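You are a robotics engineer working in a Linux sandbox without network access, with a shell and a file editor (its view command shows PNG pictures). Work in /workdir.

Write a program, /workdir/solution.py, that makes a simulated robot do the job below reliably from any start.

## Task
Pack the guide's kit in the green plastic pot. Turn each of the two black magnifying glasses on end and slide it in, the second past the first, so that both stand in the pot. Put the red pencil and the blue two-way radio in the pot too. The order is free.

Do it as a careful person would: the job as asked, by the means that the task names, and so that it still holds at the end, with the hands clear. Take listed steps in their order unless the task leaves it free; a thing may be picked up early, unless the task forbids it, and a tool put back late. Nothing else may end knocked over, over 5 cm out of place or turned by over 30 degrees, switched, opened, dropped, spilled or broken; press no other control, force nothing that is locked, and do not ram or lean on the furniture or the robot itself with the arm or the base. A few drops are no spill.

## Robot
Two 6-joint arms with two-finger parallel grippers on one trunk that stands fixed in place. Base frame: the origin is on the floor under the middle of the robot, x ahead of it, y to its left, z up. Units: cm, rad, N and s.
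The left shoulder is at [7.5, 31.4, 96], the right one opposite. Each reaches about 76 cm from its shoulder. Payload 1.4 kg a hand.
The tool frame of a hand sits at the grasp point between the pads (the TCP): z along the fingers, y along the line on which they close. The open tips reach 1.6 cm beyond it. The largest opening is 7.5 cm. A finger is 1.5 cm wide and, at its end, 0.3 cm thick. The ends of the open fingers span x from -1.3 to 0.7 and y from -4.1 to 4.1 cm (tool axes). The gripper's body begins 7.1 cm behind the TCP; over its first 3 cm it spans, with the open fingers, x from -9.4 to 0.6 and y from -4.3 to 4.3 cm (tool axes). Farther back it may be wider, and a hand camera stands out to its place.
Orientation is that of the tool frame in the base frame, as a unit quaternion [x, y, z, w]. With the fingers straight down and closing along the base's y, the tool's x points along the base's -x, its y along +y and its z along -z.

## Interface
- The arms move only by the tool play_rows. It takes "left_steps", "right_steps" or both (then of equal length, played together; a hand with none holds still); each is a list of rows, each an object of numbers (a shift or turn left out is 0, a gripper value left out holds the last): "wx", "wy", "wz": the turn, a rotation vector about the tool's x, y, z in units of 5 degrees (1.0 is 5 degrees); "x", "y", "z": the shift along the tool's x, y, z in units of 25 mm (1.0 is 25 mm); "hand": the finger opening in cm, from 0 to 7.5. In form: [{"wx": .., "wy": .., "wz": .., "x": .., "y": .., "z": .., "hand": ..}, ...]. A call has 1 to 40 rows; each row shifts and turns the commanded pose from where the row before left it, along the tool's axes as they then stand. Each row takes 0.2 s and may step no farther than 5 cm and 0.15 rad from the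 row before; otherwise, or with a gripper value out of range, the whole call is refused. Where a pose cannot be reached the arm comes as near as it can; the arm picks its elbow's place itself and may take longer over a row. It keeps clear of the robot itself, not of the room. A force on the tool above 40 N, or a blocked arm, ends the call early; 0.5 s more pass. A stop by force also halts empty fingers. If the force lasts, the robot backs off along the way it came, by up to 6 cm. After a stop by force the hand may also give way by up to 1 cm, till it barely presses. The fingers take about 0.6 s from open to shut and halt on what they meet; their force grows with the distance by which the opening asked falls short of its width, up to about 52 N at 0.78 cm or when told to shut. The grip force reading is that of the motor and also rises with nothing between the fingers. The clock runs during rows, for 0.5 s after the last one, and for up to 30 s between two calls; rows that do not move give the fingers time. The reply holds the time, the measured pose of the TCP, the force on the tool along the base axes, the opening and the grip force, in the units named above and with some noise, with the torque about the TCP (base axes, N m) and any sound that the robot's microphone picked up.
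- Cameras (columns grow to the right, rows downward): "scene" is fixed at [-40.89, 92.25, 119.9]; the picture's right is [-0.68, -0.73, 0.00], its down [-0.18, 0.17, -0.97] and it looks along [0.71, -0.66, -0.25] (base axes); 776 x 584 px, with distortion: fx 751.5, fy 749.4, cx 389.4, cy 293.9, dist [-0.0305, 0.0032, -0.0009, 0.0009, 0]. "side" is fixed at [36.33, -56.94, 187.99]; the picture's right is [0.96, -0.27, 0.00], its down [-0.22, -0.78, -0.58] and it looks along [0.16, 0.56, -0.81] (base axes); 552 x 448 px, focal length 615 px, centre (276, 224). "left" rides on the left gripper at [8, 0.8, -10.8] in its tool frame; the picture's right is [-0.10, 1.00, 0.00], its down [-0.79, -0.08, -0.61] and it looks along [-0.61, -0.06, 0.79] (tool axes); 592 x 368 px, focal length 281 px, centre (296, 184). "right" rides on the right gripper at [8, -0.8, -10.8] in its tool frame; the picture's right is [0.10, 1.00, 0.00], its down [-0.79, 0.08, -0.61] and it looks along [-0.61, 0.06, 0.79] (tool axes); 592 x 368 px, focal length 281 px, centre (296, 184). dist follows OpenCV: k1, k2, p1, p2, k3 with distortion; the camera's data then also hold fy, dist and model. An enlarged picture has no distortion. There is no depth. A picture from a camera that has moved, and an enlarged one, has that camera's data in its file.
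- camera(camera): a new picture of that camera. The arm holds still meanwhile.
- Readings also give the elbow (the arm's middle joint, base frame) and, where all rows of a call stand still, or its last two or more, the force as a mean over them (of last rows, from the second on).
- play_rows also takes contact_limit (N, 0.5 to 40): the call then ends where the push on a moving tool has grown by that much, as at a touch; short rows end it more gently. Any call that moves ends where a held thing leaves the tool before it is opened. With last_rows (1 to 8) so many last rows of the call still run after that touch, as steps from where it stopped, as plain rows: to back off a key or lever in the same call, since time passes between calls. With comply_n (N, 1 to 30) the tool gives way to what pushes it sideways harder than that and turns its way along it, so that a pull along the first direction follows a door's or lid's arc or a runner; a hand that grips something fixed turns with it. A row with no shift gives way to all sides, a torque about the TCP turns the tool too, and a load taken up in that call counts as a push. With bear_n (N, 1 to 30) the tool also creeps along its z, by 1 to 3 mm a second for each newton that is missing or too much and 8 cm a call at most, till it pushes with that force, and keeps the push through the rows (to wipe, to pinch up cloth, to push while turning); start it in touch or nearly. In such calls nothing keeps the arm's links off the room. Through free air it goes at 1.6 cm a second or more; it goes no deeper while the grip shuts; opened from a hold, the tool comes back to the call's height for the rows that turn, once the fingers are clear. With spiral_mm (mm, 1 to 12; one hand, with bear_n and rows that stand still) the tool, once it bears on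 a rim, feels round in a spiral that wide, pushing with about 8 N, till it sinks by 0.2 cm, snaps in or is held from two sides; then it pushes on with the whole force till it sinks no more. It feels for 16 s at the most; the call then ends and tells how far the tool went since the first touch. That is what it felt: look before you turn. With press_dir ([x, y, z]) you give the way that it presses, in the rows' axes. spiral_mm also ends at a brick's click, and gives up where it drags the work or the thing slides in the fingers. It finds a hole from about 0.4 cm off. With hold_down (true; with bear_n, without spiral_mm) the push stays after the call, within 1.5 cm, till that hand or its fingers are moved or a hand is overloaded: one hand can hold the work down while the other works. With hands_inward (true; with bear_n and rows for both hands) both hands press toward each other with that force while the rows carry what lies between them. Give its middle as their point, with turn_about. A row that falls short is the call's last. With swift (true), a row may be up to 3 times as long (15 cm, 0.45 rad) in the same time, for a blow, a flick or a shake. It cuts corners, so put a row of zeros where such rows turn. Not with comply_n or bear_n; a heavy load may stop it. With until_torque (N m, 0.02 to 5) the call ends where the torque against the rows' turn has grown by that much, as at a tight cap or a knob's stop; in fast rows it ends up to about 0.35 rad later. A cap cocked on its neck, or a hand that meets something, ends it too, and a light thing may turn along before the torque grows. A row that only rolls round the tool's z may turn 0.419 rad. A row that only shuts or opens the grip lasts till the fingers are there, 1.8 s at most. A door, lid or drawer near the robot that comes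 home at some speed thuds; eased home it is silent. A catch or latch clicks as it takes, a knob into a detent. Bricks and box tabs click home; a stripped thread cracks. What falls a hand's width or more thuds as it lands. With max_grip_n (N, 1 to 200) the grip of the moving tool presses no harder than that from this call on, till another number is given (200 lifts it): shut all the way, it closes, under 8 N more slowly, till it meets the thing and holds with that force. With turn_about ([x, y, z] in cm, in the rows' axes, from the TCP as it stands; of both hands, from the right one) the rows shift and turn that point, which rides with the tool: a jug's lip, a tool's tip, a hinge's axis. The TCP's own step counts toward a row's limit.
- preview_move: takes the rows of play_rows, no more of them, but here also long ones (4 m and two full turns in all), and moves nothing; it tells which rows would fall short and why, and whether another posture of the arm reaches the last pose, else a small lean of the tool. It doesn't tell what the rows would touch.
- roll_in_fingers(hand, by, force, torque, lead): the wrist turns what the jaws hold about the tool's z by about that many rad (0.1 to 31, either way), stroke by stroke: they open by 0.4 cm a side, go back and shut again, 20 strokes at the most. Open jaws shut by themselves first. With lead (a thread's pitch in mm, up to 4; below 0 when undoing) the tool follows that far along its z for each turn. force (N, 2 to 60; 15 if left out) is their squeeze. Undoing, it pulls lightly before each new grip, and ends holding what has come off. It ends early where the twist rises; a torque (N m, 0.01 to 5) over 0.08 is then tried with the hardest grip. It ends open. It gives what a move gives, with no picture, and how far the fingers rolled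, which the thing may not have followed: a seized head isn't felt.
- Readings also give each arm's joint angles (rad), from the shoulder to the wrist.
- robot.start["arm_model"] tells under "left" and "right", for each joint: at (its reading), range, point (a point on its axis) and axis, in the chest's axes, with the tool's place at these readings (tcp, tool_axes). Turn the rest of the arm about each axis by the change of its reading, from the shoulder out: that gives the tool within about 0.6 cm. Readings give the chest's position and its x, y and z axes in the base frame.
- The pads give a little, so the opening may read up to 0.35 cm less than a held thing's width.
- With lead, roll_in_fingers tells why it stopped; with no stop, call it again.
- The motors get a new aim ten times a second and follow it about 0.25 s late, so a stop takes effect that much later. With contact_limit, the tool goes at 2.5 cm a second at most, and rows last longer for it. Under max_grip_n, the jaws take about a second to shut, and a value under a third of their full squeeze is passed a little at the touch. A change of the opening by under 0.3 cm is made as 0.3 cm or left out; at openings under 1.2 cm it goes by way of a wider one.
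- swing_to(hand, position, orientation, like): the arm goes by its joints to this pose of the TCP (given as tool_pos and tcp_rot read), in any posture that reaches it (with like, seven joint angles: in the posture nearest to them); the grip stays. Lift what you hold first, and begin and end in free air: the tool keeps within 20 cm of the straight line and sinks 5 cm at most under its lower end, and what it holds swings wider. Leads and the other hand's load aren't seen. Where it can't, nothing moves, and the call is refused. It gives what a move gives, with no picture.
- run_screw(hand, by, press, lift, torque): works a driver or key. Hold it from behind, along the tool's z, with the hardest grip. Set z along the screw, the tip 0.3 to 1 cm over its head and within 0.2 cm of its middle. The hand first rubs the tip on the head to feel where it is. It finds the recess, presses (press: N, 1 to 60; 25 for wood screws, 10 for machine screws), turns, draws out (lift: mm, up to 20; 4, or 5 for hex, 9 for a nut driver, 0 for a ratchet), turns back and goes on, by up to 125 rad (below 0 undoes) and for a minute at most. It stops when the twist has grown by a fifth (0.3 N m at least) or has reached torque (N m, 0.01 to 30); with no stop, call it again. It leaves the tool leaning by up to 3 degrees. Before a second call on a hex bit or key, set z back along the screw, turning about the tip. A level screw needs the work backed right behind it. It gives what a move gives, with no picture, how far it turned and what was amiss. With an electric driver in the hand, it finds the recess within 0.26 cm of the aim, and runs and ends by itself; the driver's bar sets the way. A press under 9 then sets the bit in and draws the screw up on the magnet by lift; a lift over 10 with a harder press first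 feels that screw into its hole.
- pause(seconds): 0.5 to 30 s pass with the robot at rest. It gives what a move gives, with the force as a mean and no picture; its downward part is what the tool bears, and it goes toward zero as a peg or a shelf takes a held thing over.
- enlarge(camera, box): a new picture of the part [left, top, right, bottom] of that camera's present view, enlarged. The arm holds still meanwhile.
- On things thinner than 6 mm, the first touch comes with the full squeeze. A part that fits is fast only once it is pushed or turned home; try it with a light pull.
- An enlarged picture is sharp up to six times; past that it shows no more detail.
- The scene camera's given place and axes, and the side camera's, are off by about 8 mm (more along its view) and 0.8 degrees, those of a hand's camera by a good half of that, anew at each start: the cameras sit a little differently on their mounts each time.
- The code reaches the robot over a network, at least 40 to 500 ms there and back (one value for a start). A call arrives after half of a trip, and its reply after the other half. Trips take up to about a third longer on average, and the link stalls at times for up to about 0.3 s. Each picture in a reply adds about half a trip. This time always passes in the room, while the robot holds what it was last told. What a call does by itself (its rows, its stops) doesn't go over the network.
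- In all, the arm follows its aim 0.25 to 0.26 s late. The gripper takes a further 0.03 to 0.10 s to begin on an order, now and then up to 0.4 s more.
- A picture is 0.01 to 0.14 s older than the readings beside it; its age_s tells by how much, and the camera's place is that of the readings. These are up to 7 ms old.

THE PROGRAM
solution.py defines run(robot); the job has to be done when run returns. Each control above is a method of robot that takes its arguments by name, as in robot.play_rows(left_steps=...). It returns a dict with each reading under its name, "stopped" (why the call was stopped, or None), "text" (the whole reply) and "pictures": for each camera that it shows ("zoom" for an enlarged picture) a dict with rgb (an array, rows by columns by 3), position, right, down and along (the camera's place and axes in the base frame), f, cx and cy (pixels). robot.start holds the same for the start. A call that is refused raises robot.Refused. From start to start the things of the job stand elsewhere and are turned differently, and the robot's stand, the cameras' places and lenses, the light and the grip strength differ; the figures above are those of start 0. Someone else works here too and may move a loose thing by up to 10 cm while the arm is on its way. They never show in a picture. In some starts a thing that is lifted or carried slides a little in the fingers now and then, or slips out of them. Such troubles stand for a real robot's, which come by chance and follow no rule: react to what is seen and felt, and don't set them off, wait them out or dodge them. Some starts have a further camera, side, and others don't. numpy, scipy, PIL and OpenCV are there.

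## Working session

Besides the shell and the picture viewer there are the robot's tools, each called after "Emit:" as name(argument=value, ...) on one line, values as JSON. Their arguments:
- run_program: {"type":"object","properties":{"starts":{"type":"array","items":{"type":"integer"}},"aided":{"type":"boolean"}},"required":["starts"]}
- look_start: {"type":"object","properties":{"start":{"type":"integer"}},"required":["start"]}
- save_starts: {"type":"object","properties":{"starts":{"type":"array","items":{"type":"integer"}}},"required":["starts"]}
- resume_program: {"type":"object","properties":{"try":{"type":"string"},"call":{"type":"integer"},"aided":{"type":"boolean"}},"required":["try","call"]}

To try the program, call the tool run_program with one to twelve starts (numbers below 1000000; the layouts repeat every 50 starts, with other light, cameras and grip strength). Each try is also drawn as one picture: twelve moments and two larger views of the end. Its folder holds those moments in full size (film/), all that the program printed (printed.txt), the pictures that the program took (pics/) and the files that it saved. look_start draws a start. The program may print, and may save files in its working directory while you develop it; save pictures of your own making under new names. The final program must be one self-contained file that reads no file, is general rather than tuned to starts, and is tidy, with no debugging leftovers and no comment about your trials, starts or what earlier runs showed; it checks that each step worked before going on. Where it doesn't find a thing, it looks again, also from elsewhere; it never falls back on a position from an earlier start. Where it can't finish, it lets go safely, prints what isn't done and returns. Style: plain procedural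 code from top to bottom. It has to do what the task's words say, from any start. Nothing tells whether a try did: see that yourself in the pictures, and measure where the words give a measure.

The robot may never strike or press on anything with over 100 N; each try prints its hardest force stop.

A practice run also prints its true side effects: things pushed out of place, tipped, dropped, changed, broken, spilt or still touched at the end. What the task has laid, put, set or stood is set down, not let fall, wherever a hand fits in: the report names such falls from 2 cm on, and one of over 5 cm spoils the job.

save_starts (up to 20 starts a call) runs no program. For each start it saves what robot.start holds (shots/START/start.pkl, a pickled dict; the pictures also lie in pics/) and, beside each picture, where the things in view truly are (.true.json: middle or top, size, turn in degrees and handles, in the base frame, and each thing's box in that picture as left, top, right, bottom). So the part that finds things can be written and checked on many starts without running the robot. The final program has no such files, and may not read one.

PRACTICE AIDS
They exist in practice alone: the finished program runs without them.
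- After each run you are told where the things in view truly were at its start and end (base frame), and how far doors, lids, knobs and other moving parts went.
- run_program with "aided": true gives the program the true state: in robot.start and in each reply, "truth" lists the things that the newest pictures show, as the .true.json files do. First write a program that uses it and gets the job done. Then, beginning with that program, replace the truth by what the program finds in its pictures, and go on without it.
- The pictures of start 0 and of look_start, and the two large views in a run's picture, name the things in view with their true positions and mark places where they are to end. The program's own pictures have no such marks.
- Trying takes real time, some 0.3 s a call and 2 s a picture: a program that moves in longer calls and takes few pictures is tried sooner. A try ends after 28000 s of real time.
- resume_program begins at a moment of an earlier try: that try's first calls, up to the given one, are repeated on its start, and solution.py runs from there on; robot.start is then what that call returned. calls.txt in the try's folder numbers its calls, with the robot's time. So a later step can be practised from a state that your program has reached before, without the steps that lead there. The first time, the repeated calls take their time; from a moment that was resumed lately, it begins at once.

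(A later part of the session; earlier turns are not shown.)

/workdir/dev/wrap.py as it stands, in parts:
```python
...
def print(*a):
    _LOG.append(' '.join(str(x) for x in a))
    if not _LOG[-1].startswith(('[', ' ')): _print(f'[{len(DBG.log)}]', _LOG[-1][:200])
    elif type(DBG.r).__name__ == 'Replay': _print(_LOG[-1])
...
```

```bash
cd /workdir && cut -c1-220 runs/024_start1833/calls.txt | head -120; ls runs/024_start1833/film
```

```text
1 1.4 s play_rows
2 4.2 s play_rows
3 7.0 s play_rows
4 7.1 s camera
5 9.9 s play_rows
6 10.0 s camera
7 13.0 s play_rows
8 13.1 s camera
9 15.9 s play_rows
10 16.0 s camera
11 16.2 s camera
12 16.6 s camera
13 26.1 s play_rows
14 32.3 s play_rows
15 32.3 s enlarge
16 32.7 s enlarge
17 32.9 s camera
18 33.1 s camera
19 35.3 s play_rows
20 36.1 s play_rows
21 36.2 s enlarge
22 36.5 s enlarge
23 36.7 s camera
24 36.9 s camera
25 38.9 s play_rows
26 39.7 s play_rows
27 40.5 s play_rows
28 41.7 s play_rows
29 42.5 s play_rows
30 44.9 s play_rows
31 45.9 s play_rows
32 47.2 s play_rows
33 48.2 s play_rows
34 49.6 s play_rows
35 53.7 s play_rows
36 60.6 s play_rows
37 60.7 s enlarge
38 61.0 s enlarge
39 61.2 s camera
40 61.4 s camera
41 63.6 s play_rows
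42 64.4 s play_rows
43 64.5 s enlarge
44 64.8 s enlarge
45 65.1 s camera
46 65.2 s camera
47 68.3 s play_rows
48 68.4 s enlarge
49 68.7 s enlarge
50 68.9 s camera
51 69.1 s camera
52 72.0 s play_rows
53 72.1 s enlarge
54 72.4 s enlarge
55 72.7 s camera
56 72.9 s camera
57 75.3 s play_rows
58 76.7 s play_rows
59 77.7 s play_rows
60 79.1 s play_rows
61 79.2 s enlarge
62 79.5 s enlarge
63 79.7 s camera
64 79.9 s camera
65 87.0 s play_rows
66 88.0 s play_rows
67 91.8 s play_rows
68 91.9 s enlarge
69 92.2 s enlarge
70 92.4 s camera
71 92.6 s camera
72 95.5 s play_rows
73 96.3 s play_rows
74 97.7 s play_rows
75 99.1 s play_rows
76 105.5 s play_rows
77 106.5 s play_rows
78 106.6 s enlarge
79 106.9 s enlarge
80 107.1 s camera
81 107.3 s camera
82 111.3 s play_rows
83 117.5 s play_rows
84 117.6 s enlarge
85 117.9 s enlarge
86 118.1 s camera
87 118.3 s camera
88 121.1 s play_rows
89 121.9 s play_rows
90 123.1 s play_rows
91 123.9 s play_rows
92 126.3 s play_rows
93 127.1 s play_rows
94 128.5 s play_rows
95 129.5 s play_rows
96 130.9 s play_rows
97 136.1 s play_rows
98 136.2 s enlarge
99 136.5 s enlarge
100 136.7 s camera
101 136.9 s camera
102 139.4 s play_rows
103 140.2 s play_rows
104 142.8 s play_rows
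105 144.2 s play_rows
106 145.2 s play_rows
107 146.8 s play_rows
108 146.9 s enlarge
109 147.2 s enlarge
110 147.5 s camera
111 147.7 s camera
112 152.4 s play_rows
113 152.4 s enlarge
114 152.8 s enlarge
115 153.0 s camera
116 153.2 s camera
117 155.2 s play_rows
118 156.4 s play_rows
119 158.8 s play_rows
120 159.8 s play_rows
00_0s.png
01_16s.png
02_45s.png
03_68s.png
04_92s.png
05_111s.png
06_139s.png
07_164s.png
08_200s.png
09_237s.png
10_301s.png
11_336s.png
```

View /workdir/runs/024_start1833/film.png

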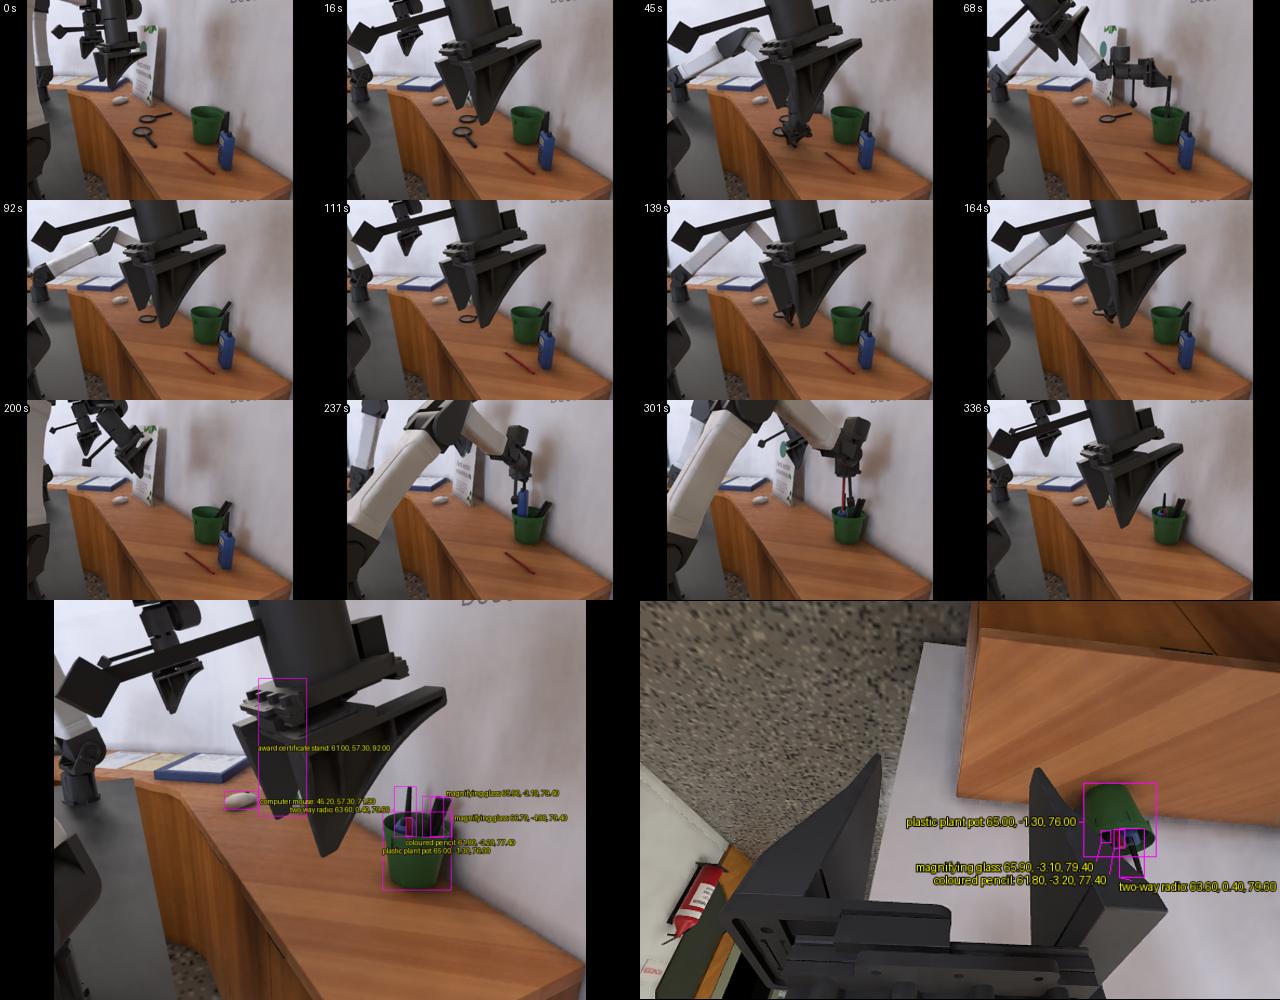

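```bash
cd /workdir && cut -c1-220 runs/024_start1833/calls.txt | sed -n '120,260p' | paste - - - - | column -t | head -60; ls runs/024_start1833/pics | head -200 | paste - - - - - - | column -t
```

```text
bash: column: command not found
bash: column: command not found
```

```bash
cd /workdir && cat src/f_act.py
```

```text
# ---------------------------------------------------------------- looking about

def overlook(hand, aside=38):
    """A tool pose out of the way, from which the hand's camera sees the counter."""
    return shift([26, aside if hand == 'left' else -aside, 103]) @ pointing(0, 75 * DEG)


def survey(world):
    """Looks at the counter from several places, to fit the cameras and to map the room."""
    shots = [(world.now, hand, world.now['pictures'][hand]) for hand in HANDS]
    for hand in HANDS:
        raised = shift(max(102 - tool_pose(world, hand)[2, 3], 0) * Z) @ tool_pose(world, hand)
        with suppress(Setback):
            follow(world, hand, [raised, overlook(hand)], 3.0)
    for hand in HANDS:
        for aside in (6, 38):
            with suppress(Setback):
                follow(world, hand, [overlook(hand, aside)], 3.0)
            shots.append((world.now, hand, world.robot.camera(camera=hand)['pictures'][hand]))
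        calibrate_mount(world, hand, [picture for _, name, picture in shots if name == hand])
    views = [take_view(world, name) for name in world.fixed]
    for readings, hand, picture in shots:
        world.now = readings
        views.append(view_from(world, hand, picture))
    locate(world, views, world.things)
    map_room(world, [view for view in views if view.name in HANDS])
    for view in views:
        if view.name in world.fixed and sum(s.view is view for t in world.things for s in t.sightings) > 2:
            world.fixed[view.name].pose, world.fixed[view.name].spread = view.body.pose, spread_of(0.15, 0.2)
    world.error = {hand: np.eye(4) for hand in HANDS}


def park(world, hand):
    if np.linalg.norm(difference(tool_pose(world, hand), overlook(hand))[3:]) > 3:
        travel(world, hand, overlook(hand))
    set_grip(world, hand, 7.5)


def search(world, thing):
    """Looks for a thing that is out of sight, from one place after another."""
    if not thing.sightings:
        look(world, doubted=[thing])
    for hand, aside in [('left', 38), ('left', 6), ('right', 6), ('left', 22), ('right', 22)]:
        if thing.sightings:
            return
        park(world, other_hand(hand))
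        travel(world, hand, overlook(hand, aside))
        set_grip(world, hand, 7.5)
        look(world, doubted=[thing])


def watch(world, hand, target, busy):
    """Takes a free hand to where its camera sees the target well, and across the scene camera's line of sight.

    It keeps clear of the other arm at the tool poses busy, and out of the fixed cameras' way.
    """
    bearing, distance, rising, swing = combinations(np.arange(-100, 101, 10) * DEG, [32, 39, 46, 54, 62],
                                                    np.arange(15, 56, 10) * DEG, np.arange(-30, 31, 15) * DEG)
    eyes = target - distance[:, None] * pointing(bearing, rising)[:, :3, 2]
    tools = shift(eyes) @ pointing(bearing + swing, rising + 27 * DEG) @ shift(-world.mount[hand][:3, 3])
    around = obstacles(world) + arm_obstacle(world, other_hand(hand), busy, 4.5)
    cost = risk(world, around, hand, tools[:, None], 7.5) * 3
    lines = eyes[:, None] + (target - eyes)[:, None] * np.linspace(0.1, 0.6, 8)[:, None]
    cost += np.maximum(2 - gaps(world, around, lines, 0.0).min(1), 0) * 0.3
    centres, radii = arm_balls(world.shoulder[hand], tools, 7.5)
    sights = {name: unit(camera.pose[:3, 3] - target) for name, camera in world.fixed.items()}
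    for name, sight in sights.items():
        nearest = target + np.maximum((centres - target) @ sight, 0)[..., None] * sight
        cost += (2 if name == 'scene' else 1) * ramp((np.linalg.norm(centres - nearest, axis=-1) - radii).min(1), 9, 2)
    apart = np.abs(np.sin(bearing - np.arctan2(sights['scene'][1], sights['scene'][0])))
    cost += 4 * (1 - apart) ** 2 + 0.03 * distance + 1.5 * np.abs(rising - 38 * DEG) + np.abs(swing)
    for goal in tools[np.argsort(cost)[:min((cost < 12).sum(), 60):3]]:
        if plan_path(world, hand, goal, surroundings(world, hand)) is not None:
            travel(world, hand, goal)
            return
    park(world, hand)


# ---------------------------------------------------------------- taking and putting

LIGHT_GRIP, FULL_GRIP = 10, 200


def holds(world, thing):
    return 0.4 * thing.shape.width < opening(world, thing.hand) < thing.shape.width + 0.6


def check_hold(world, thing):
    if not holds(world, thing):
        raise Setback(f'the {thing.name} is not in the fingers')


def check_seat(world, thing, at_pot=False):
    """Looks how the thing sits in the fingers. If that is far from what was thought, a new plan is needed."""
    before = thing.in_hand[:3, 3]
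    check_hold(world, thing)
    look(world, at_pot)
    if np.linalg.norm(thing.in_hand[:3, 3] - before) > 3.5:
        raise Setback(f'the {thing.name} has shifted in the fingers')


def close_in(world, thing, hand, grip):
    """Brings the open hand to the standoff of its grip, going by the pictures. Gives the grip's tool pose."""
    seen = settled(thing.shape, thing.pose, thing.rest)
    travel(world, hand, standoff(seen @ grip))
    for _ in range(3):
        look(world)
        if not thing.sightings:
            raise Setback(f'the {thing.name} is not where it was')
        thing.pose = max(ends_of(thing), key=lambda pose: pose[:3, 2] @ seen[:3, 2])
        goal = settled(thing.shape, thing.pose, thing.rest) @ grip
        if np.linalg.norm(difference(goal, seen @ grip) * [8, 8, 8, 1, 1, 1]) > 3:
            raise Setback(f'the {thing.name} has been moved')
        off = difference(standoff(goal), tool_pose(world, hand))
        #D print('  hover off', off[:3] / DEG, off[3:])
        settle(world, hand, standoff(goal))
        guided = any(sighting.view.name == hand for sighting in thing.sightings)
        if guided and np.linalg.norm(off * [15, 15, 15, 1, 1, 1]) < 1.2:
            break
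    if not guided:
        raise Setback(f'the camera of the {hand} hand does not show the {thing.name}')
    return goal


def fetch(world, thing, hand, grip):
    """Takes a thing from the counter and lifts it a little. If it lies, the fingertips feel for the counter."""
    park(world, other_hand(hand))
    set_grip(world, hand, thing.shape.gap)
    flat = not upright(thing.rest)
    goal = shift(1.2 * flat * Z) @ close_in(world, thing, hand, grip)
    step(world, hand, goal)
    settle(world, hand, goal)
    if flat:
        touch_down(world, hand, 2.0)
        set_grip(world, hand, thing.shape.width + 0.8)
        touch_down(world, hand, 0.5)
    #D off = difference(shift(-1.2 * flat * Z) @ goal, tool_pose(world, hand)); print('  grasp off', off[:3] / DEG, off[3:])
    thing.state, thing.hand, thing.in_hand = 'held', hand, inverse(grip)
    play(world, hand, [{'hand': 0.0}], max_grip_n=LIGHT_GRIP if has_fallen(thing) else FULL_GRIP)
    #D print('  width', opening(world, hand), world.now[hand + '_finger_force'])
    check_hold(world, thing)
    if has_fallen(thing):
        swing_upright(world, thing)
    else:
        rise(world, hand, 3.5)
    check_hold(world, thing)


def swing_upright(world, thing):
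    """Lifts a fallen radio by its lightly held antenna, so that it comes to hang from it, and then grips it firmly."""
    with suppress(Setback):
        rise(world, thing.hand, HANG)
    play(world, thing.hand, [{'hand': 0.0}], max_grip_n=FULL_GRIP)
    thing.in_hand, thing.rest = inverse(hanging(inverse(thing.in_hand), thing.rest)), proper_rest(thing)
    check_hold(world, thing)
    #D before = thing.in_hand
    look(world)
    #D print('  swung', difference(thing.in_hand, before)[:3] / DEG, 'axis', thing.pose[:3, 2])


def note_release(world, thing):
    """Notes that a thing has left the fingers, into the pot or onto the counter."""
    thing.pose, thing.hand, thing.sightings = tool_pose(world, thing.hand) @ thing.in_hand, None, []
    thing.state = 'packed' if over_pot(world, thing) else 'counter'
    thing.released = shift(-world.pot.pose[:3, 3]) @ thing.pose
    if thing.state == 'counter':
        thing.pose = settled(thing.shape, thing.pose)


def over_pot(world, thing):
    return np.linalg.norm((middle_of(thing) - world.pot.pose[:3, 3])[:2]) < POT_RADIUS - 0.5


def let_go(world, thing):
    hand = thing.hand
    note_release(world, thing)
    for gap in (0.4, 1.2):
        with suppress(Setback):
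            set_grip(world, hand, thing.shape.width + gap)


def laying(thing, spot, give):
    """The tool poses that keep the thing's far end on its spot while it swings round the fingers by the angle give."""
    last = spot @ inverse(thing.in_hand) @ turn(Y, give)
    poses = last @ turn(Y, -give * np.linspace(0, 1, int(abs(give) / 0.3) + 1 + (give != 0))) @ thing.in_hand
    return shift(spot[:3, 3] - poses[:, :3, 3]) @ last


def put_down(world, thing, spot, give=0.0):
    """Sets the held thing down on the counter. With give, its far end comes down first and it swings flat."""
    hand = thing.hand
    park(world, other_hand(hand))
    travel(world, hand, shift(HOVER * Z) @ laying(thing, spot, give)[0])
    check_seat(world, thing)
    tools = laying(thing, spot, give)
    settle(world, hand, shift(HOVER * Z) @ tools[0], 0.6)
    for tool in tools:
        step(world, hand, shift(1.2 * Z) @ tool)
    thing.in_hand = turn(Y, -give) @ thing.in_hand
    settle(world, hand, shift(1.2 * Z) @ tools[-1])
    touch_down(world, hand, 2.5)
    let_go(world, thing)
    set_grip(world, hand, thing.shape.gap)
    withdraw(world, hand)
    look(world)


def set_aside(world, thing):
    """Puts a held thing down on the best free spot that its hand reaches, however it sits in the fingers."""
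    around, grip = obstacles(world, thing), inverse(thing.in_hand)
    gives = -swing_to_hang(proper_rest(thing) @ grip, grip) * np.linspace(0, 0.7, 6)
    spots, cost = free_spots(world, around, thing)
    reach = reach_costs(world, around, spots, grip @ turn(Y, gives), thing.shape.gap, 2 * HOVER)
    cost = cost[:, None] + np.abs(gives) + reach[HANDS.index(thing.hand)]
    spot, give = np.unravel_index(cost.argmin(), cost.shape)
    #D print('  aside at', spots[spot, :2, 3], 'give', gives[give] / DEG, 'cost', cost.min())
    world.failures[thing.hand].append(spots[spot] @ grip @ turn(Y, gives[give]))
    put_down(world, thing, spots[spot], gives[give])


def check_pot(world, place_before, leeway):
    if not world.pot.sightings or np.linalg.norm(world.pot.pose[:3, 3] - place_before) > leeway:
        raise Setback('the pot is not where it was')


def line_up(world, thing, berth):
    """Brings the held thing over its berth, going by the pictures. Gives the berth, rolled a little to suit it."""
    pot = world.pot.pose[:3, 3]
    for _ in range(5):
        check_seat(world, thing, at_pot=True)
        check_pot(world, pot, 2.5)
        rolled = berth @ turn(Z, np.clip(difference(thing.pose, berth[0])[2], -8 * DEG, 8 * DEG))
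        off = np.linalg.norm(difference(in_pot(world, rolled[0]), thing.pose) * [10, 10, 4, 1, 1, 0.15])
        #D d = difference(in_pot(world, rolled[0]), thing.pose); print('  line up', d[:3] / DEG, d[3:])
        if off < 0.55:
            break
        settle(world, thing.hand, in_pot(world, rolled[0]) @ inverse(thing.in_hand), 0.2)
    if off > 1.5 or not thing.sightings:
        raise Setback(f'the {thing.name} cannot be lined up with the pot')
    return rolled


def check_way_in(world, thing, pot, leeway):
    """Makes sure that neither pot nor thing is pushed aside. Half hidden, the thing shows too poorly to steer by."""
    in_hand, error = thing.in_hand, dict(world.error)
    expected = tool_pose(world, thing.hand) @ in_hand
    look(world, at_pot=True)
    aside = np.linalg.norm((middle_of(thing) - middle_of(thing, expected))[:2])
    #D print('  aside %.1f pot %.1f' % (aside, np.linalg.norm(world.pot.pose[:3, 3] - pot)))
    thing.pose, thing.in_hand, world.error = expected, in_hand, error
    check_hold(world, thing)
    check_pot(world, pot, 1.0)
    if aside > leeway:
        raise Setback(f'the {thing.name} has met something in the pot')


def insert(world, thing, berth):
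    """Slides the held thing down into the pot and lets it go on the floor, or on what it meets just above that."""
    hand = thing.hand
    tools = in_pot(world, berth) @ inverse(thing.in_hand)
    path = plan_path(world, hand, tools[0], obstacles(world))
    if path is None:
        raise Setback(f'no clear way to the pot with the {thing.name}')
    watch(world, other_hand(hand), world.pot.pose[:3, 3] + 14 * Z, [*path[::4], standoff(tools[-1]), tools[-2]])
    travel(world, hand, tools[0])
    berth = line_up(world, thing, berth)
    pot = world.pot.pose[:3, 3]
    _, within, deep, down, leaning = tools = in_pot(world, berth) @ inverse(thing.in_hand)
    if clearance(world, surroundings(world, hand), hand, tools[-2:], opening(world, hand)).min() < -1:
        raise Setback(f'no room for the hand as the {thing.name} now sits in it')
    thing.tried.append(berth[0, :2, 3])
    step(world, hand, within)
    check_way_in(world, thing, pot, 1.8)
    step(world, hand, deep, 1.0, 2.0)
    check_way_in(world, thing, pot, np.inf)
    step(world, hand, shift(1.0 * Z) @ down, 1.0, 1.8)
    with suppress(Setback):
        step(world, hand, shift(0.2 * Z) @ leaning, 1.0, 1.5)
    let_go(world, thing)
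    withdraw(world, hand)
    look(world, at_pot=True)


# ---------------------------------------------------------------- the job

MOST_STEPS, MOST_SETBACKS = 24, 8


def back_off(world, hand):
    """Gets a hand clear of what it is near: a load goes straight up, an empty hand back along its fingers."""
    thing = held_by(world, hand)
    if thing is not None and holds(world, thing):
        thing.pose = tool_pose(world, hand) @ thing.in_hand
        lack = COUNTER_Z + POT_HEIGHT * over_pot(world, thing) + 3.5 - balls_of(thing)[:, 2].min()
        if lack > 1:
            rise(world, hand, lack)
        return
    if thing is not None:
        note_release(world, thing)
        set_grip(world, hand, max(thing.shape.gap, min(opening(world, hand) + 1, 7.5)))
    tool = tool_pose(world, hand)
    if tool[2, 3] < COUNTER_Z + 4 or clearance(world, obstacles(world), hand, tool, opening(world, hand)) < 1.5:
        withdraw(world, hand)


def stand_back(world, doubted=()):
    """Takes the hands out of the way and finds out how things lie."""
    for hand in HANDS:
        with suppress(Setback):
            back_off(world, hand)
    for hand in HANDS * 2:
        if held_by(world, hand) is None:
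            with suppress(Setback):
                park(world, hand)
    look(world, doubted=doubted)


def attempt(world, action, thing):
    """Runs an action and recovers if it meets a setback. Tells whether it went well."""
    try:
        action(world, thing)
    except Setback as setback:
        print('Setback:', setback)
        stand_back(world)
        return False
    return True


def advance(world, thing):
    """One step toward the pot: takes the thing up, or puts it down again or in. A try that fails is remembered."""
    #D dev_state(world, ('advance', thing.name))
    if thing.state == 'held':
        check_hold(world, thing)
    plan = plan_fetch(world, thing) if thing.state == 'counter' else onward_plan(world, thing)
    #D dev_plan(thing, plan)
    failures = world.failures[plan.hand]
    if np.isinf(plan.cost):
        if thing.state == 'counter':
            raise Setback(f'the {thing.name} cannot be reached')
        set_aside(world, thing)
        return
    if thing.state == 'counter':
        failures.append(thing.pose @ plan.grip)
        fetch(world, thing, plan.hand, plan.grip)
    elif plan.berth is None:
        failures.append(plan.spot @ plan.grip)
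        put_down(world, thing, plan.spot)
    else:
        failures.append(in_pot(world, plan.berth[0]) @ plan.grip)
        insert(world, thing, plan.berth)
    failures.pop()


def pack(world, thing):
    """Works on one thing till it is seen in the pot. After too many setbacks it is left on the counter."""
    world.failures, setbacks = {hand: [] for hand in HANDS}, 0
    for _ in range(MOST_STEPS):
        setbacks += not attempt(world, advance, thing)
        if thing.state != 'held':
            attempt(world, search, thing)
        thing.done = thing.state == 'packed' and bool(thing.sightings)
        if thing.state == 'packed' or is_lost(thing) or setbacks >= MOST_SETBACKS:
            break
    for _ in range(4):
        if thing.state == 'held':
            attempt(world, set_aside, thing)


def is_lost(thing):
    return thing.state == 'counter' and not thing.sightings


def packing_order(world):
    """What is left to pack: the glasses, the easier one first, then the radio, then the pencil."""
    def rank(thing):
        ease = plan_fetch(world, thing).cost if thing.kind == 'glass' and thing.pose is not None else np.inf
        return ('glass', 'radio', 'pencil').index(thing.kind), ease

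    return sorted((thing for thing in in_state(world, 'counter') if thing is not world.pot), key=rank)


def run(robot):
    world = new_world(robot)
    survey(world)
    attempt(world, search, world.pot)
    if is_lost(world.pot):
        print('Not done: the pot was not found.')
        return
    for _ in range(2):
        order = packing_order(world)
        for thing in order:
            attempt(world, search, thing)
            if not is_lost(thing) and not in_state(world, 'held'):
                pack(world, thing)
        if order:
            stand_back(world, doubted=world.things)
    done = [thing.name for thing in in_state(world, 'packed') if thing.done or thing.sightings]
    missing = [thing.name for thing in world.things if thing is not world.pot and thing.name not in done]
    print('Not seen in the pot: ' + ', '.join(missing) if missing else 'The kit is packed.')
```

```bash
cd /workdir && sed -n '120,260p' runs/024_start1833/calls.txt | paste - - - - ; ls runs/024_start1833/pics | grep png | paste - - - - - - 
```

```text
120 159.8 s play_rows	121 161.2 s play_rows	122 162.2 s play_rows	123 163.6 s play_rows
124 167.6 s play_rows	125 173.8 s play_rows	126 173.9 s enlarge	127 174.2 s enlarge
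128 174.4 s camera	129 174.6 s camera	130 177.7 s play_rows	131 177.8 s enlarge
132 178.1 s enlarge	133 178.3 s camera	134 178.5 s camera	135 181.4 s play_rows
136 181.5 s enlarge	137 181.8 s enlarge	138 182.0 s camera	139 182.2 s camera
140 185.8 s play_rows	141 187.2 s play_rows	142 188.6 s play_rows	143 190.0 s play_rows
144 190.2 s enlarge	145 190.5 s enlarge	146 190.8 s camera	147 191.0 s camera
148 199.8 s play_rows	149 201.4 s play_rows	150 202.4 s play_rows	151 206.2 s play_rows
152 206.3 s enlarge	153 206.6 s enlarge	154 206.9 s camera	155 207.1 s camera
156 209.5 s play_rows	157 210.3 s play_rows	158 210.4 s enlarge	159 210.7 s enlarge
160 211.0 s camera	161 211.2 s camera	162 213.6 s play_rows	163 215.0 s play_rows
164 215.8 s play_rows	165 216.9 s play_rows	166 218.1 s play_rows	167 222.3 s play_rows
168 227.1 s play_rows	169 227.2 s enlarge	170 227.5 s enlarge	171 227.7 s camera
172 227.9 s camera	173 231.0 s play_rows	174 231.8 s play_rows	175 231.9 s enlarge
176 232.2 s enlarge	177 232.4 s camera	178 232.7 s camera	179 236.7 s play_rows
180 236.7 s enlarge	181 237.1 s enlarge	182 237.3 s camera	183 237.5 s camera
184 242.0 s play_rows	185 242.2 s enlarge	186 242.5 s enlarge	187 242.8 s camera
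188 243.0 s camera	189 247.2 s play_rows	190 248.1 s play_rows	191 249.4 s play_rows
192 250.4 s play_rows	193 252.2 s play_rows	194 252.3 s enlarge	195 252.6 s enlarge
196 252.8 s camera	197 253.0 s camera	198 261.0 s play_rows	199 262.0 s play_rows
200 268.8 s play_rows	201 268.9 s enlarge	202 269.2 s enlarge	203 269.5 s camera
204 269.7 s camera	205 272.6 s play_rows	206 273.4 s play_rows	207 273.5 s enlarge
208 273.8 s enlarge	209 274.1 s camera	210 274.3 s camera	211 277.6 s play_rows
212 278.4 s play_rows	213 280.8 s play_rows	214 281.8 s play_rows	215 283.2 s play_rows
216 284.4 s play_rows	217 285.8 s play_rows	218 289.8 s play_rows	219 296.9 s play_rows
220 297.0 s enlarge	221 297.3 s enlarge	222 297.5 s camera	223 297.7 s camera
224 300.7 s play_rows	225 301.5 s play_rows	226 302.3 s play_rows	227 303.1 s play_rows
228 303.1 s enlarge	229 303.4 s enlarge	230 303.7 s camera	231 303.9 s camera
232 307.3 s play_rows	233 307.3 s enlarge	234 307.7 s enlarge	235 307.9 s camera
236 308.1 s camera	237 311.7 s play_rows	238 311.8 s enlarge	239 312.1 s enlarge
240 312.4 s camera	241 312.6 s camera	242 316.5 s play_rows	243 317.3 s play_rows
244 318.6 s play_rows	245 319.4 s play_rows	246 320.8 s play_rows	247 320.9 s enlarge
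248 321.2 s enlarge	249 321.5 s camera	250 321.7 s camera	251 327.7 s play_rows
252 333.9 s play_rows	253 335.1 s play_rows	254 335.2 s enlarge	255 335.5 s enlarge
256 335.7 s camera	257 335.9 s camera		
000_left.png	000_right.png	000_scene.png	000_side.png	005_left.png	007_left.png
010_right.png	012_right.png	013_scene.png	014_side.png	019_zoom.png	020_zoom.png
021_left.png	022_right.png	025_zoom.png	026_zoom.png	027_left.png	028_right.png
045_zoom.png	046_zoom.png	047_left.png	048_right.png	051_zoom.png	052_zoom.png
053_left.png	054_right.png	057_zoom.png	058_zoom.png	059_left.png	060_right.png
062_zoom.png	063_zoom.png	064_left.png	065_right.png	071_zoom.png	072_zoom.png
073_left.png	074_right.png	079_zoom.png	080_zoom.png	082_left.png	083_right.png
092_zoom.png	093_zoom.png	094_left.png	095_right.png	100_zoom.png	101_zoom.png
102_left.png	103_right.png	116_zoom.png	117_zoom.png	118_left.png	119_right.png
128_zoom.png	129_zoom.png	130_left.png	131_right.png	133_zoom.png	134_zoom.png
135_left.png	136_right.png	149_zoom.png	150_zoom.png	151_left.png	152_right.png
154_zoom.png	155_zoom.png	156_left.png	157_right.png	159_zoom.png	160_zoom.png
161_left.png	162_right.png	168_zoom.png	169_zoom.png	170_left.png	171_right.png
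177_zoom.png	178_zoom.png	179_left.png	180_right.png	184_zoom.png	185_zoom.png
186_left.png	187_right.png	196_zoom.png	197_zoom.png	198_left.png	199_right.png
202_zoom.png	203_zoom.png	204_left.png	205_right.png	208_zoom.png	209_zoom.png
210_left.png	211_right.png	213_zoom.png	214_zoom.png	215_left.png	216_right.png
223_zoom.png	224_zoom.png	225_left.png	226_right.png	231_zoom.png	232_zoom.png
233_left.png	234_right.png	237_zoom.png	238_zoom.png	239_left.png	240_right.png
251_zoom.png	252_zoom.png	253_left.png	254_right.png	260_zoom.png	261_zoom.png
262_left.png	263_right.png	265_zoom.png	266_zoom.png	267_left.png	268_right.png
270_zoom.png	271_zoom.png	272_left.png	273_right.png	280_zoom.png	281_zoom.png
282_left.png	283_right.png	288_zoom.png	289_zoom.png	290_left.png	291_right.png
```

```bash
cd /workdir && python3 - <<'E'
from PIL import Image
d='runs/024_start1833/'
names=['film/06_139s.png','pics/116_zoom.png','pics/117_zoom.png','pics/118_left.png','pics/128_zoom.png','pics/129_zoom.png','pics/130_left.png','pics/133_zoom.png','pics/134_zoom.png']
W=Image.new('RGB',(1500,1140))
for i,n in enumerate(names):
    im=Image.open(d+n).convert('RGB'); im.thumbnail((500,380)); W.paste(im,((i%3)*500,(i//3)*380))
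W.save('dev/m_1833.png')
E
```

```text
(no output)
```

View /workdir/dev/m_1833.png

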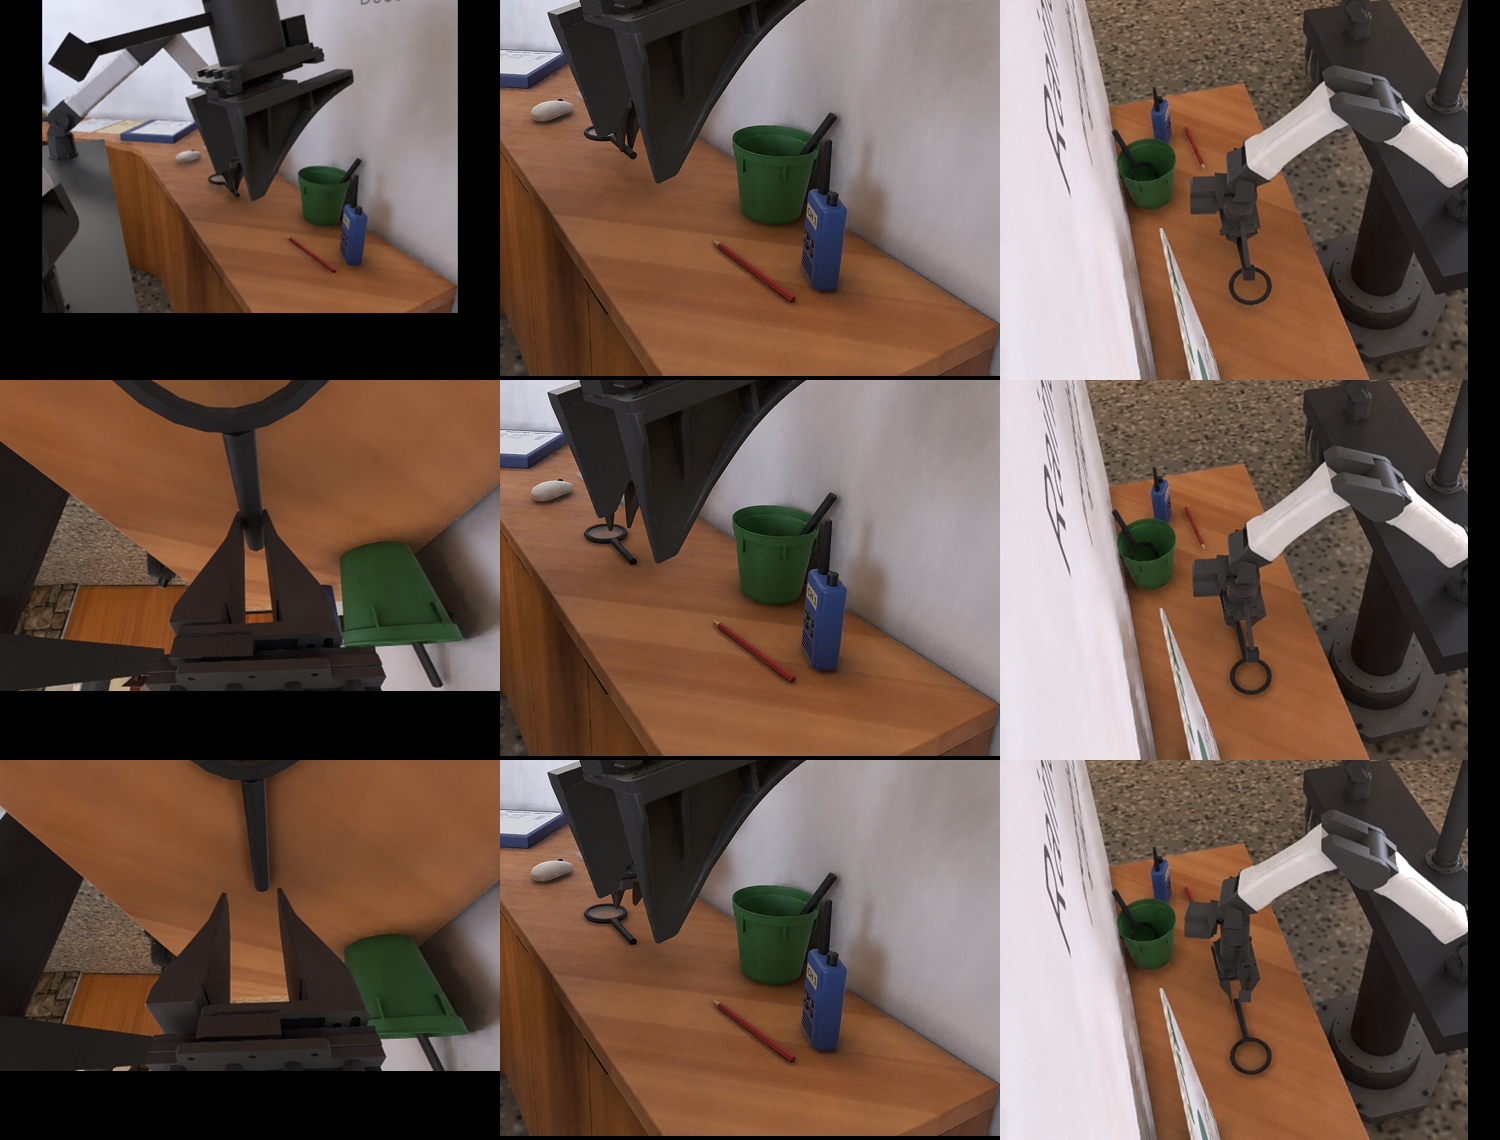

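```bash
cd /workdir && python3 - <<'E'
from PIL import Image
d='runs/024_start1833/'
names=['pics/079_zoom.png','pics/080_zoom.png','pics/082_left.png','pics/092_zoom.png','pics/093_zoom.png','pics/094_left.png','pics/100_zoom.png','pics/101_zoom.png','pics/102_left.png']
W=Image.new('RGB',(1500,1140))
for i,n in enumerate(names):
    im=Image.open(d+n).convert('RGB'); im.thumbnail((500,380)); W.paste(im,((i%3)*500,(i//3)*380))
W.save('dev/m_1833b.png')
E
cat src/e_move.py
```

```text
# ---------------------------------------------------------------- moving

SMALL_STEP = spread_of(8, 2)
PRESSED = 1.5  # how far the command lies beyond the tool when it bears lightly
MOST_FRICTION = 24  # N; a greater force reading means that the tool presses on something


class Setback(Exception):
    """A step did not go as meant; the robot looks again and tries anew."""


def rows_through(start, poses, stride):
    rows = []
    for pose in poses:
        change = difference(pose, start)
        count = int(max(np.linalg.norm(change[3:]) / stride, np.linalg.norm(change[:3]) / (0.045 * stride))) + 1
        for _ in range(count):
            local = change.reshape(2, 3) @ start[:3, :3] / count / [[5 * DEG], [2.5]]
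            rows.append(dict(zip(('wx', 'wy', 'wz', 'x', 'y', 'z'), local.ravel().tolist())))
            start = nudge(start, change / count)
    return rows


def play(world, hand, rows, **options):
    try:
        world.now = world.robot.play_rows(**{hand + '_steps': rows}, **options)
        warnings = [line for line in world.now['text'].split('\n') if 'out of reach' in line or 'leant' in line]
        trouble = world.now['stopped'] or ' '.join(warnings)
    except world.robot.Refused as refusal:
        trouble = str(refusal)
    if trouble:
        world.aim = {either: read_pose(world.now, either) for either in HANDS}
        raise Setback(trouble)


def command(world, hand, aims, stride=2.5):
    aims = within_reach(world.shoulder[hand], np.asarray(aims))
    rows = rows_through(world.aim[hand], aims, stride)
    world.aim[hand] = aims[-1]
    for first in range(0, len(rows), 40):
        play(world, hand, rows[first:first + 40])


def follow(world, hand, path, stride=2.5):
    """Moves the true tool through free air along the path.

    Rows go on from the commanded pose, which isn't read back. In free air it can't lie far from the tool's reading.
    """
    command(world, hand, np.asarray(path) @ inverse(world.error[hand]), stride)
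    read = read_pose(world.now, hand)[:3, 3]
    world.aim[hand] = frame(world.aim[hand][:3, :3], read + np.clip(world.aim[hand][:3, 3] - read, -0.7, 0.7))


def check_free(world, hand, held_up=False):
    """Stops pressing if the tool has met something."""
    if held_up or np.linalg.norm(world.now[hand + '_ft_force']) > MOST_FRICTION:
        command(world, hand, [read_pose(world.now, hand)])
        raise Setback(f'something is in the way of the {hand} hand')


def settle(world, hand, goal, tolerance=0.25):
    """Works off what the soft joints fall short of the goal."""
    for _ in range(4):
        short = difference(goal, tool_pose(world, hand))
        if np.linalg.norm(short[3:]) < tolerance and np.linalg.norm(short[:3]) < tolerance * 4 * DEG:
            return
        command(world, hand, [nudge(world.aim[hand], 0.8 * np.clip(short, -SMALL_STEP, SMALL_STEP))])
        check_free(world, hand)


def surroundings(world, hand):
    other = other_hand(hand)
    return obstacles(world) + arm_obstacle(world, other, [tool_pose(world, other)], 1.5)


def travel(world, hand, goal):
    """Takes the tool to the goal by a clear path. What is known of its error holds only in part in the new posture."""
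    path = plan_path(world, hand, goal, surroundings(world, hand))
    if path is None:
        raise Setback(f'no clear way for the {hand} hand')
    change = difference(goal, path[0])
    far = np.linalg.norm(change[3:]) + 20 * np.linalg.norm(change[:3]) + np.ptp(path[:, 2, 3])
    if far > 15:
        world.error[hand] = part_of(world.error[hand], 0.7, 0.4)
    follow(world, hand, path[2::2] if far > 30 else path[4::4], 2.5 if held_by(world, hand) else 3.0)


def step(world, hand, goal, stride=1.5, leeway=3.0):
    """A short straight move that keeps the allowance made for the soft joints. It may fall short by the leeway."""
    change = difference(goal, tool_pose(world, hand))
    command(world, hand, [nudge(world.aim[hand], change)], stride)
    #D print('  step lag', difference(goal, tool_pose(world, hand))[3:], 'F', np.array(world.now[hand + '_ft_force']))
    check_free(world, hand, difference(goal, tool_pose(world, hand))[3:] @ unit(change[3:]) > leeway)


def rise(world, hand, height):
    follow(world, hand, [shift(height * Z) @ tool_pose(world, hand)], 1.5)


def withdraw(world, hand):
    follow(world, hand, [standoff(tool_pose(world, hand))], 1.5)


def touch_down(world, hand, depth):
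    """Lets the tool sink by about depth at the most, till it bears lightly on something."""
    down = -read_pose(world.now, hand)[2, :3]
    play(world, hand, [{'z': 0.0}] * int(depth / 0.32 + 3), bear_n=3, press_dir=down.tolist())
    world.aim[hand] = frame(world.aim[hand][:3, :3], read_pose(world.now, hand)[:3, 3] - PRESSED * Z)


def set_grip(world, hand, gap):
    if abs(opening(world, hand) - gap) > 0.3:
        play(world, hand, [{'hand': float(gap)}])
```

View /workdir/dev/m_1833b.png

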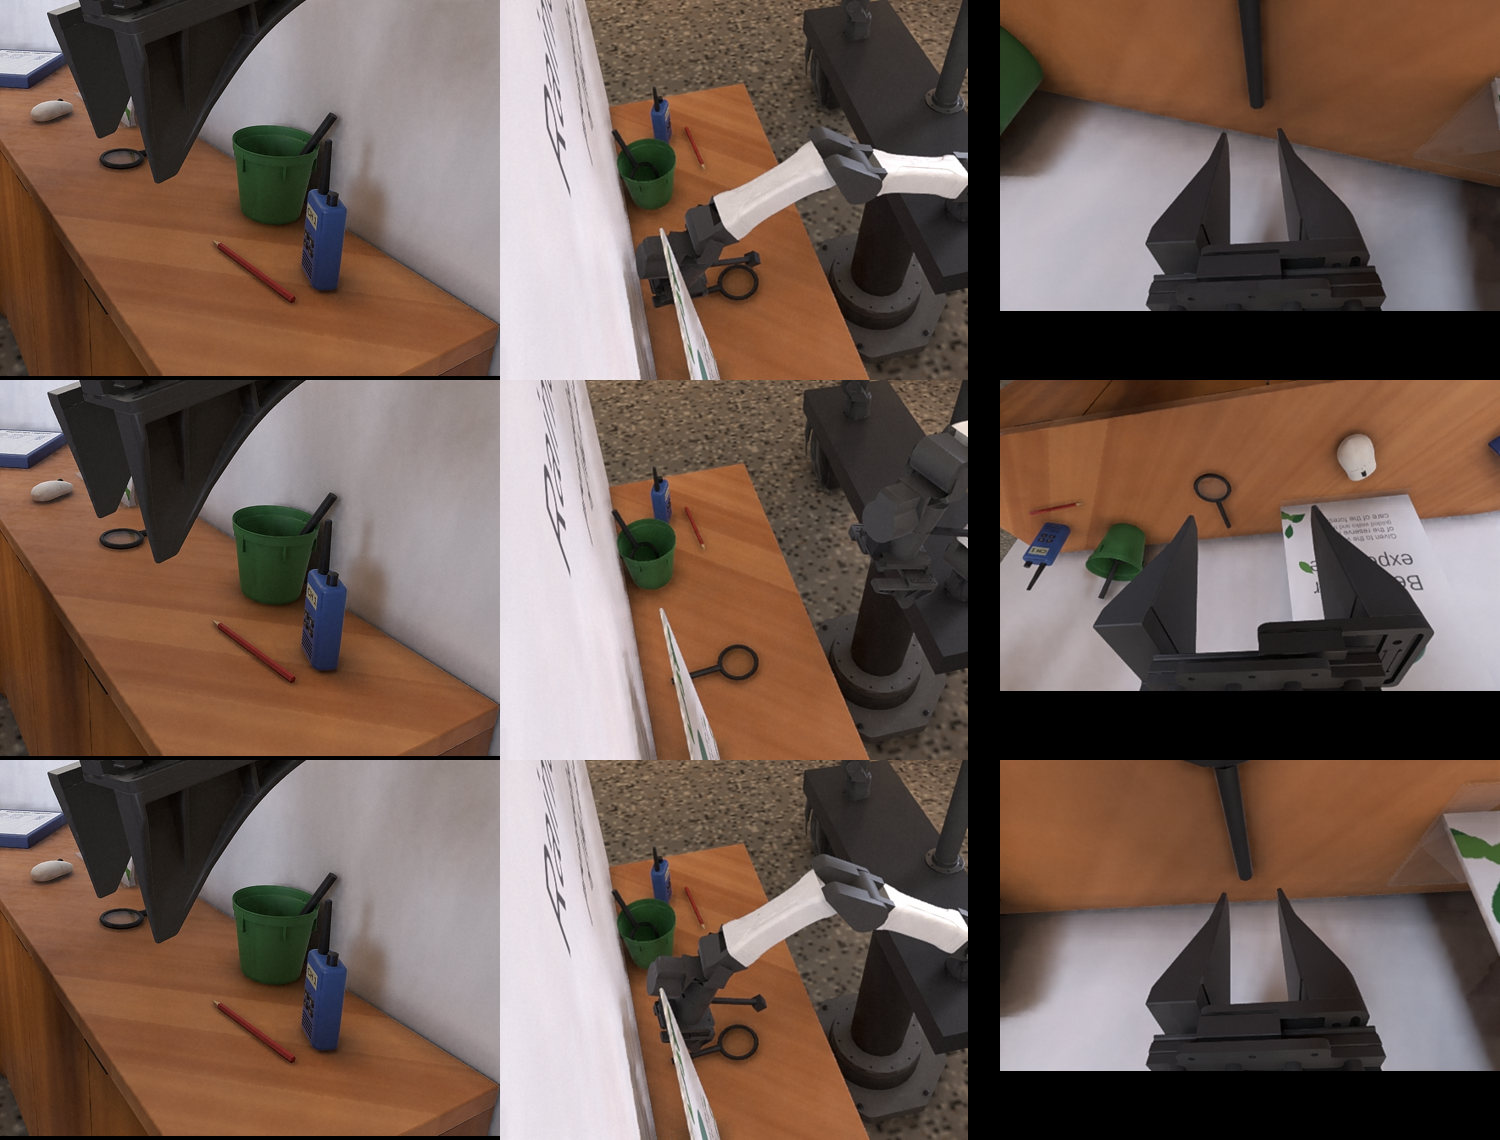

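```bash
cd /workdir && cp solution.py dev/final_1_copy.py && cat > solution.py <<'E'
def run(robot):
    print(robot.start['text'])
    print(robot.pause(seconds=0.5)['text'])
    robot.enlarge(camera='side', box=[0, 100, 400, 448])
    robot.camera(camera='scene')
    robot.camera(camera='left')
    robot.camera(camera='right')
E
```

```text
(no output)
```

Emit:
resume_program(try="024_start1833", call=74)

```text
start 1833: the program ran to its end; ended at 99 s after 5 calls; force stops 0; side effects: none; picture: runs/025_start1833/film.png
truly, at the start (base frame, cm): magnifying glass middle [55.3, 27.3, 70.6], turned 5.0 degrees; plastic plant pot middle [64.7, -1.0, 76.0], turned 157.0 degrees; magnifying glass middle [43.5, 10.3, 70.6], turned -90.0 degrees; coloured pencil middle [52.8, -13.9, 70.4], turned 8.0 degrees; two-way radio middle [59.8, -18.3, 79.2], turned -111.0 degrees; computer mouse middle [45.2, 57.3, 71.9], turned -60.0 degrees; award certificate stand middle [61.0, 57.3, 92.0], turned -88.0 degrees
truly, at the end (base frame, cm): magnifying glass middle [55.3, 27.3, 70.6], turned 5.0 degrees; plastic plant pot middle [64.8, -1.0, 76.0], turned 157.0 degrees; magnifying glass middle [67.5, -3.4, 78.8], turned -45.0 degrees; coloured pencil middle [52.8, -13.9, 70.4], turned 8.0 degrees; two-way radio middle [59.8, -18.3, 79.2], turned -111.0 degrees; award certificate stand middle [61.0, 57.3, 92.0], turned -88.0 degrees; computer mouse middle [45.2, 57.3, 71.9], turned -60.0 degrees
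truly, parts that move: magnifier cupboard door turns from 0 (shut) to 100 (open) degrees: 0 at the start, 0 to 0 on the way, 0 at the end; binocular cupboard door turns from 0 (shut) to 100 (open) degrees: 0 at the start, 0 to 0 on the way, 0 at the end
clock: 97.7
left_tool_pos: [61.75, 28.83, 73.58]
left_tcp_rot: [-0.085, 0.973, -0.141, 0.162]
left_ft_force: [2.2, 0.4, -0.3]
left_torque: [-0.03, 0.05, 0.0]
left_grip_width: 3.21
left_finger_force: 0.1
left_joint angles: [-0.072, 1.3, 0.0, 0.757, 0.747, 1.297, 0.148]
left_elbow: [33.4, 31.89, 103.11]
right_tool_pos: [25.91, -37.98, 102.64]
right_tcp_rot: [0.024, 0.994, 0.002, 0.109]
right_ft_force: [0.6, 1.1, 0.0]
right_torque: [0.01, 0.01, 0.03]
right_grip_width: 7.5
right_finger_force: 0.1
right_joint angles: [-0.375, -0.229, 0.0, 1.826, 1.34, 1.492, -0.319]
right_elbow: [2.29, -28.49, 121.71]
left joints allow a turn about the tool's z of: [2.269, -1.92]
the left forearm leant on something, up to 21 N
chest position: [-0.02, -0.0, 96.0]
chest axes: [[1.0, 0.0, 0.0002], [0.0, 1.0, 0.0], [-0.0002, 0.0, 1.0]]
stops so far: 1
stopped in row 3 (left hand): the arm was blocked; the commanded pose is now the measured one
clock: 98.8
left_tool_pos: [61.74, 28.83, 73.58]
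left_tcp_rot: [-0.085, 0.973, -0.141, 0.162]
left_ft_force: [1.6, 0.6, 0.1]
left_mean force: [2.02, 0.43, 0.11]
left_torque: [-0.02, 0.02, 0.02]
left_grip_width: 3.21
left_finger_force: 0.1
left_joint angles: [-0.072, 1.3, 0.0, 0.757, 0.747, 1.297, 0.148]
left_elbow: [33.4, 31.89, 103.11]
right_tool_pos: [25.91, -37.97, 102.64]
right_tcp_rot: [0.024, 0.994, 0.002, 0.109]
right_ft_force: [0.8, 0.1, -0.7]
right_mean force: [0.08, 0.12, -0.3]
right_torque: [0.03, -0.01, 0.01]
right_grip_width: 7.5
right_finger_force: 0.1
right_joint angles: [-0.375, -0.229, 0.0, 1.826, 1.34, 1.492, -0.319]
right_elbow: [2.29, -28.49, 121.71]
the left forearm leant on something, up to 6 N
chest position: [-0.02, -0.0, 96.0]
chest axes: [[1.0, 0.0, 0.0002], [0.0, 1.0, 0.0], [-0.0002, 0.0, 1.0]]
stops so far: 1
```

```bash
cd /workdir && cp dev/final_1.py solution.py && md5sum solution.py && ls runs/025_start1833/pics | tail -12
```

```text
96f77d161ee2d59bc69951098fe0a44e  solution.py
090_zoom.json
090_zoom.png
091_scene.json
091_scene.png
092_left.json
092_left.png
093_right.json
093_right.png
```

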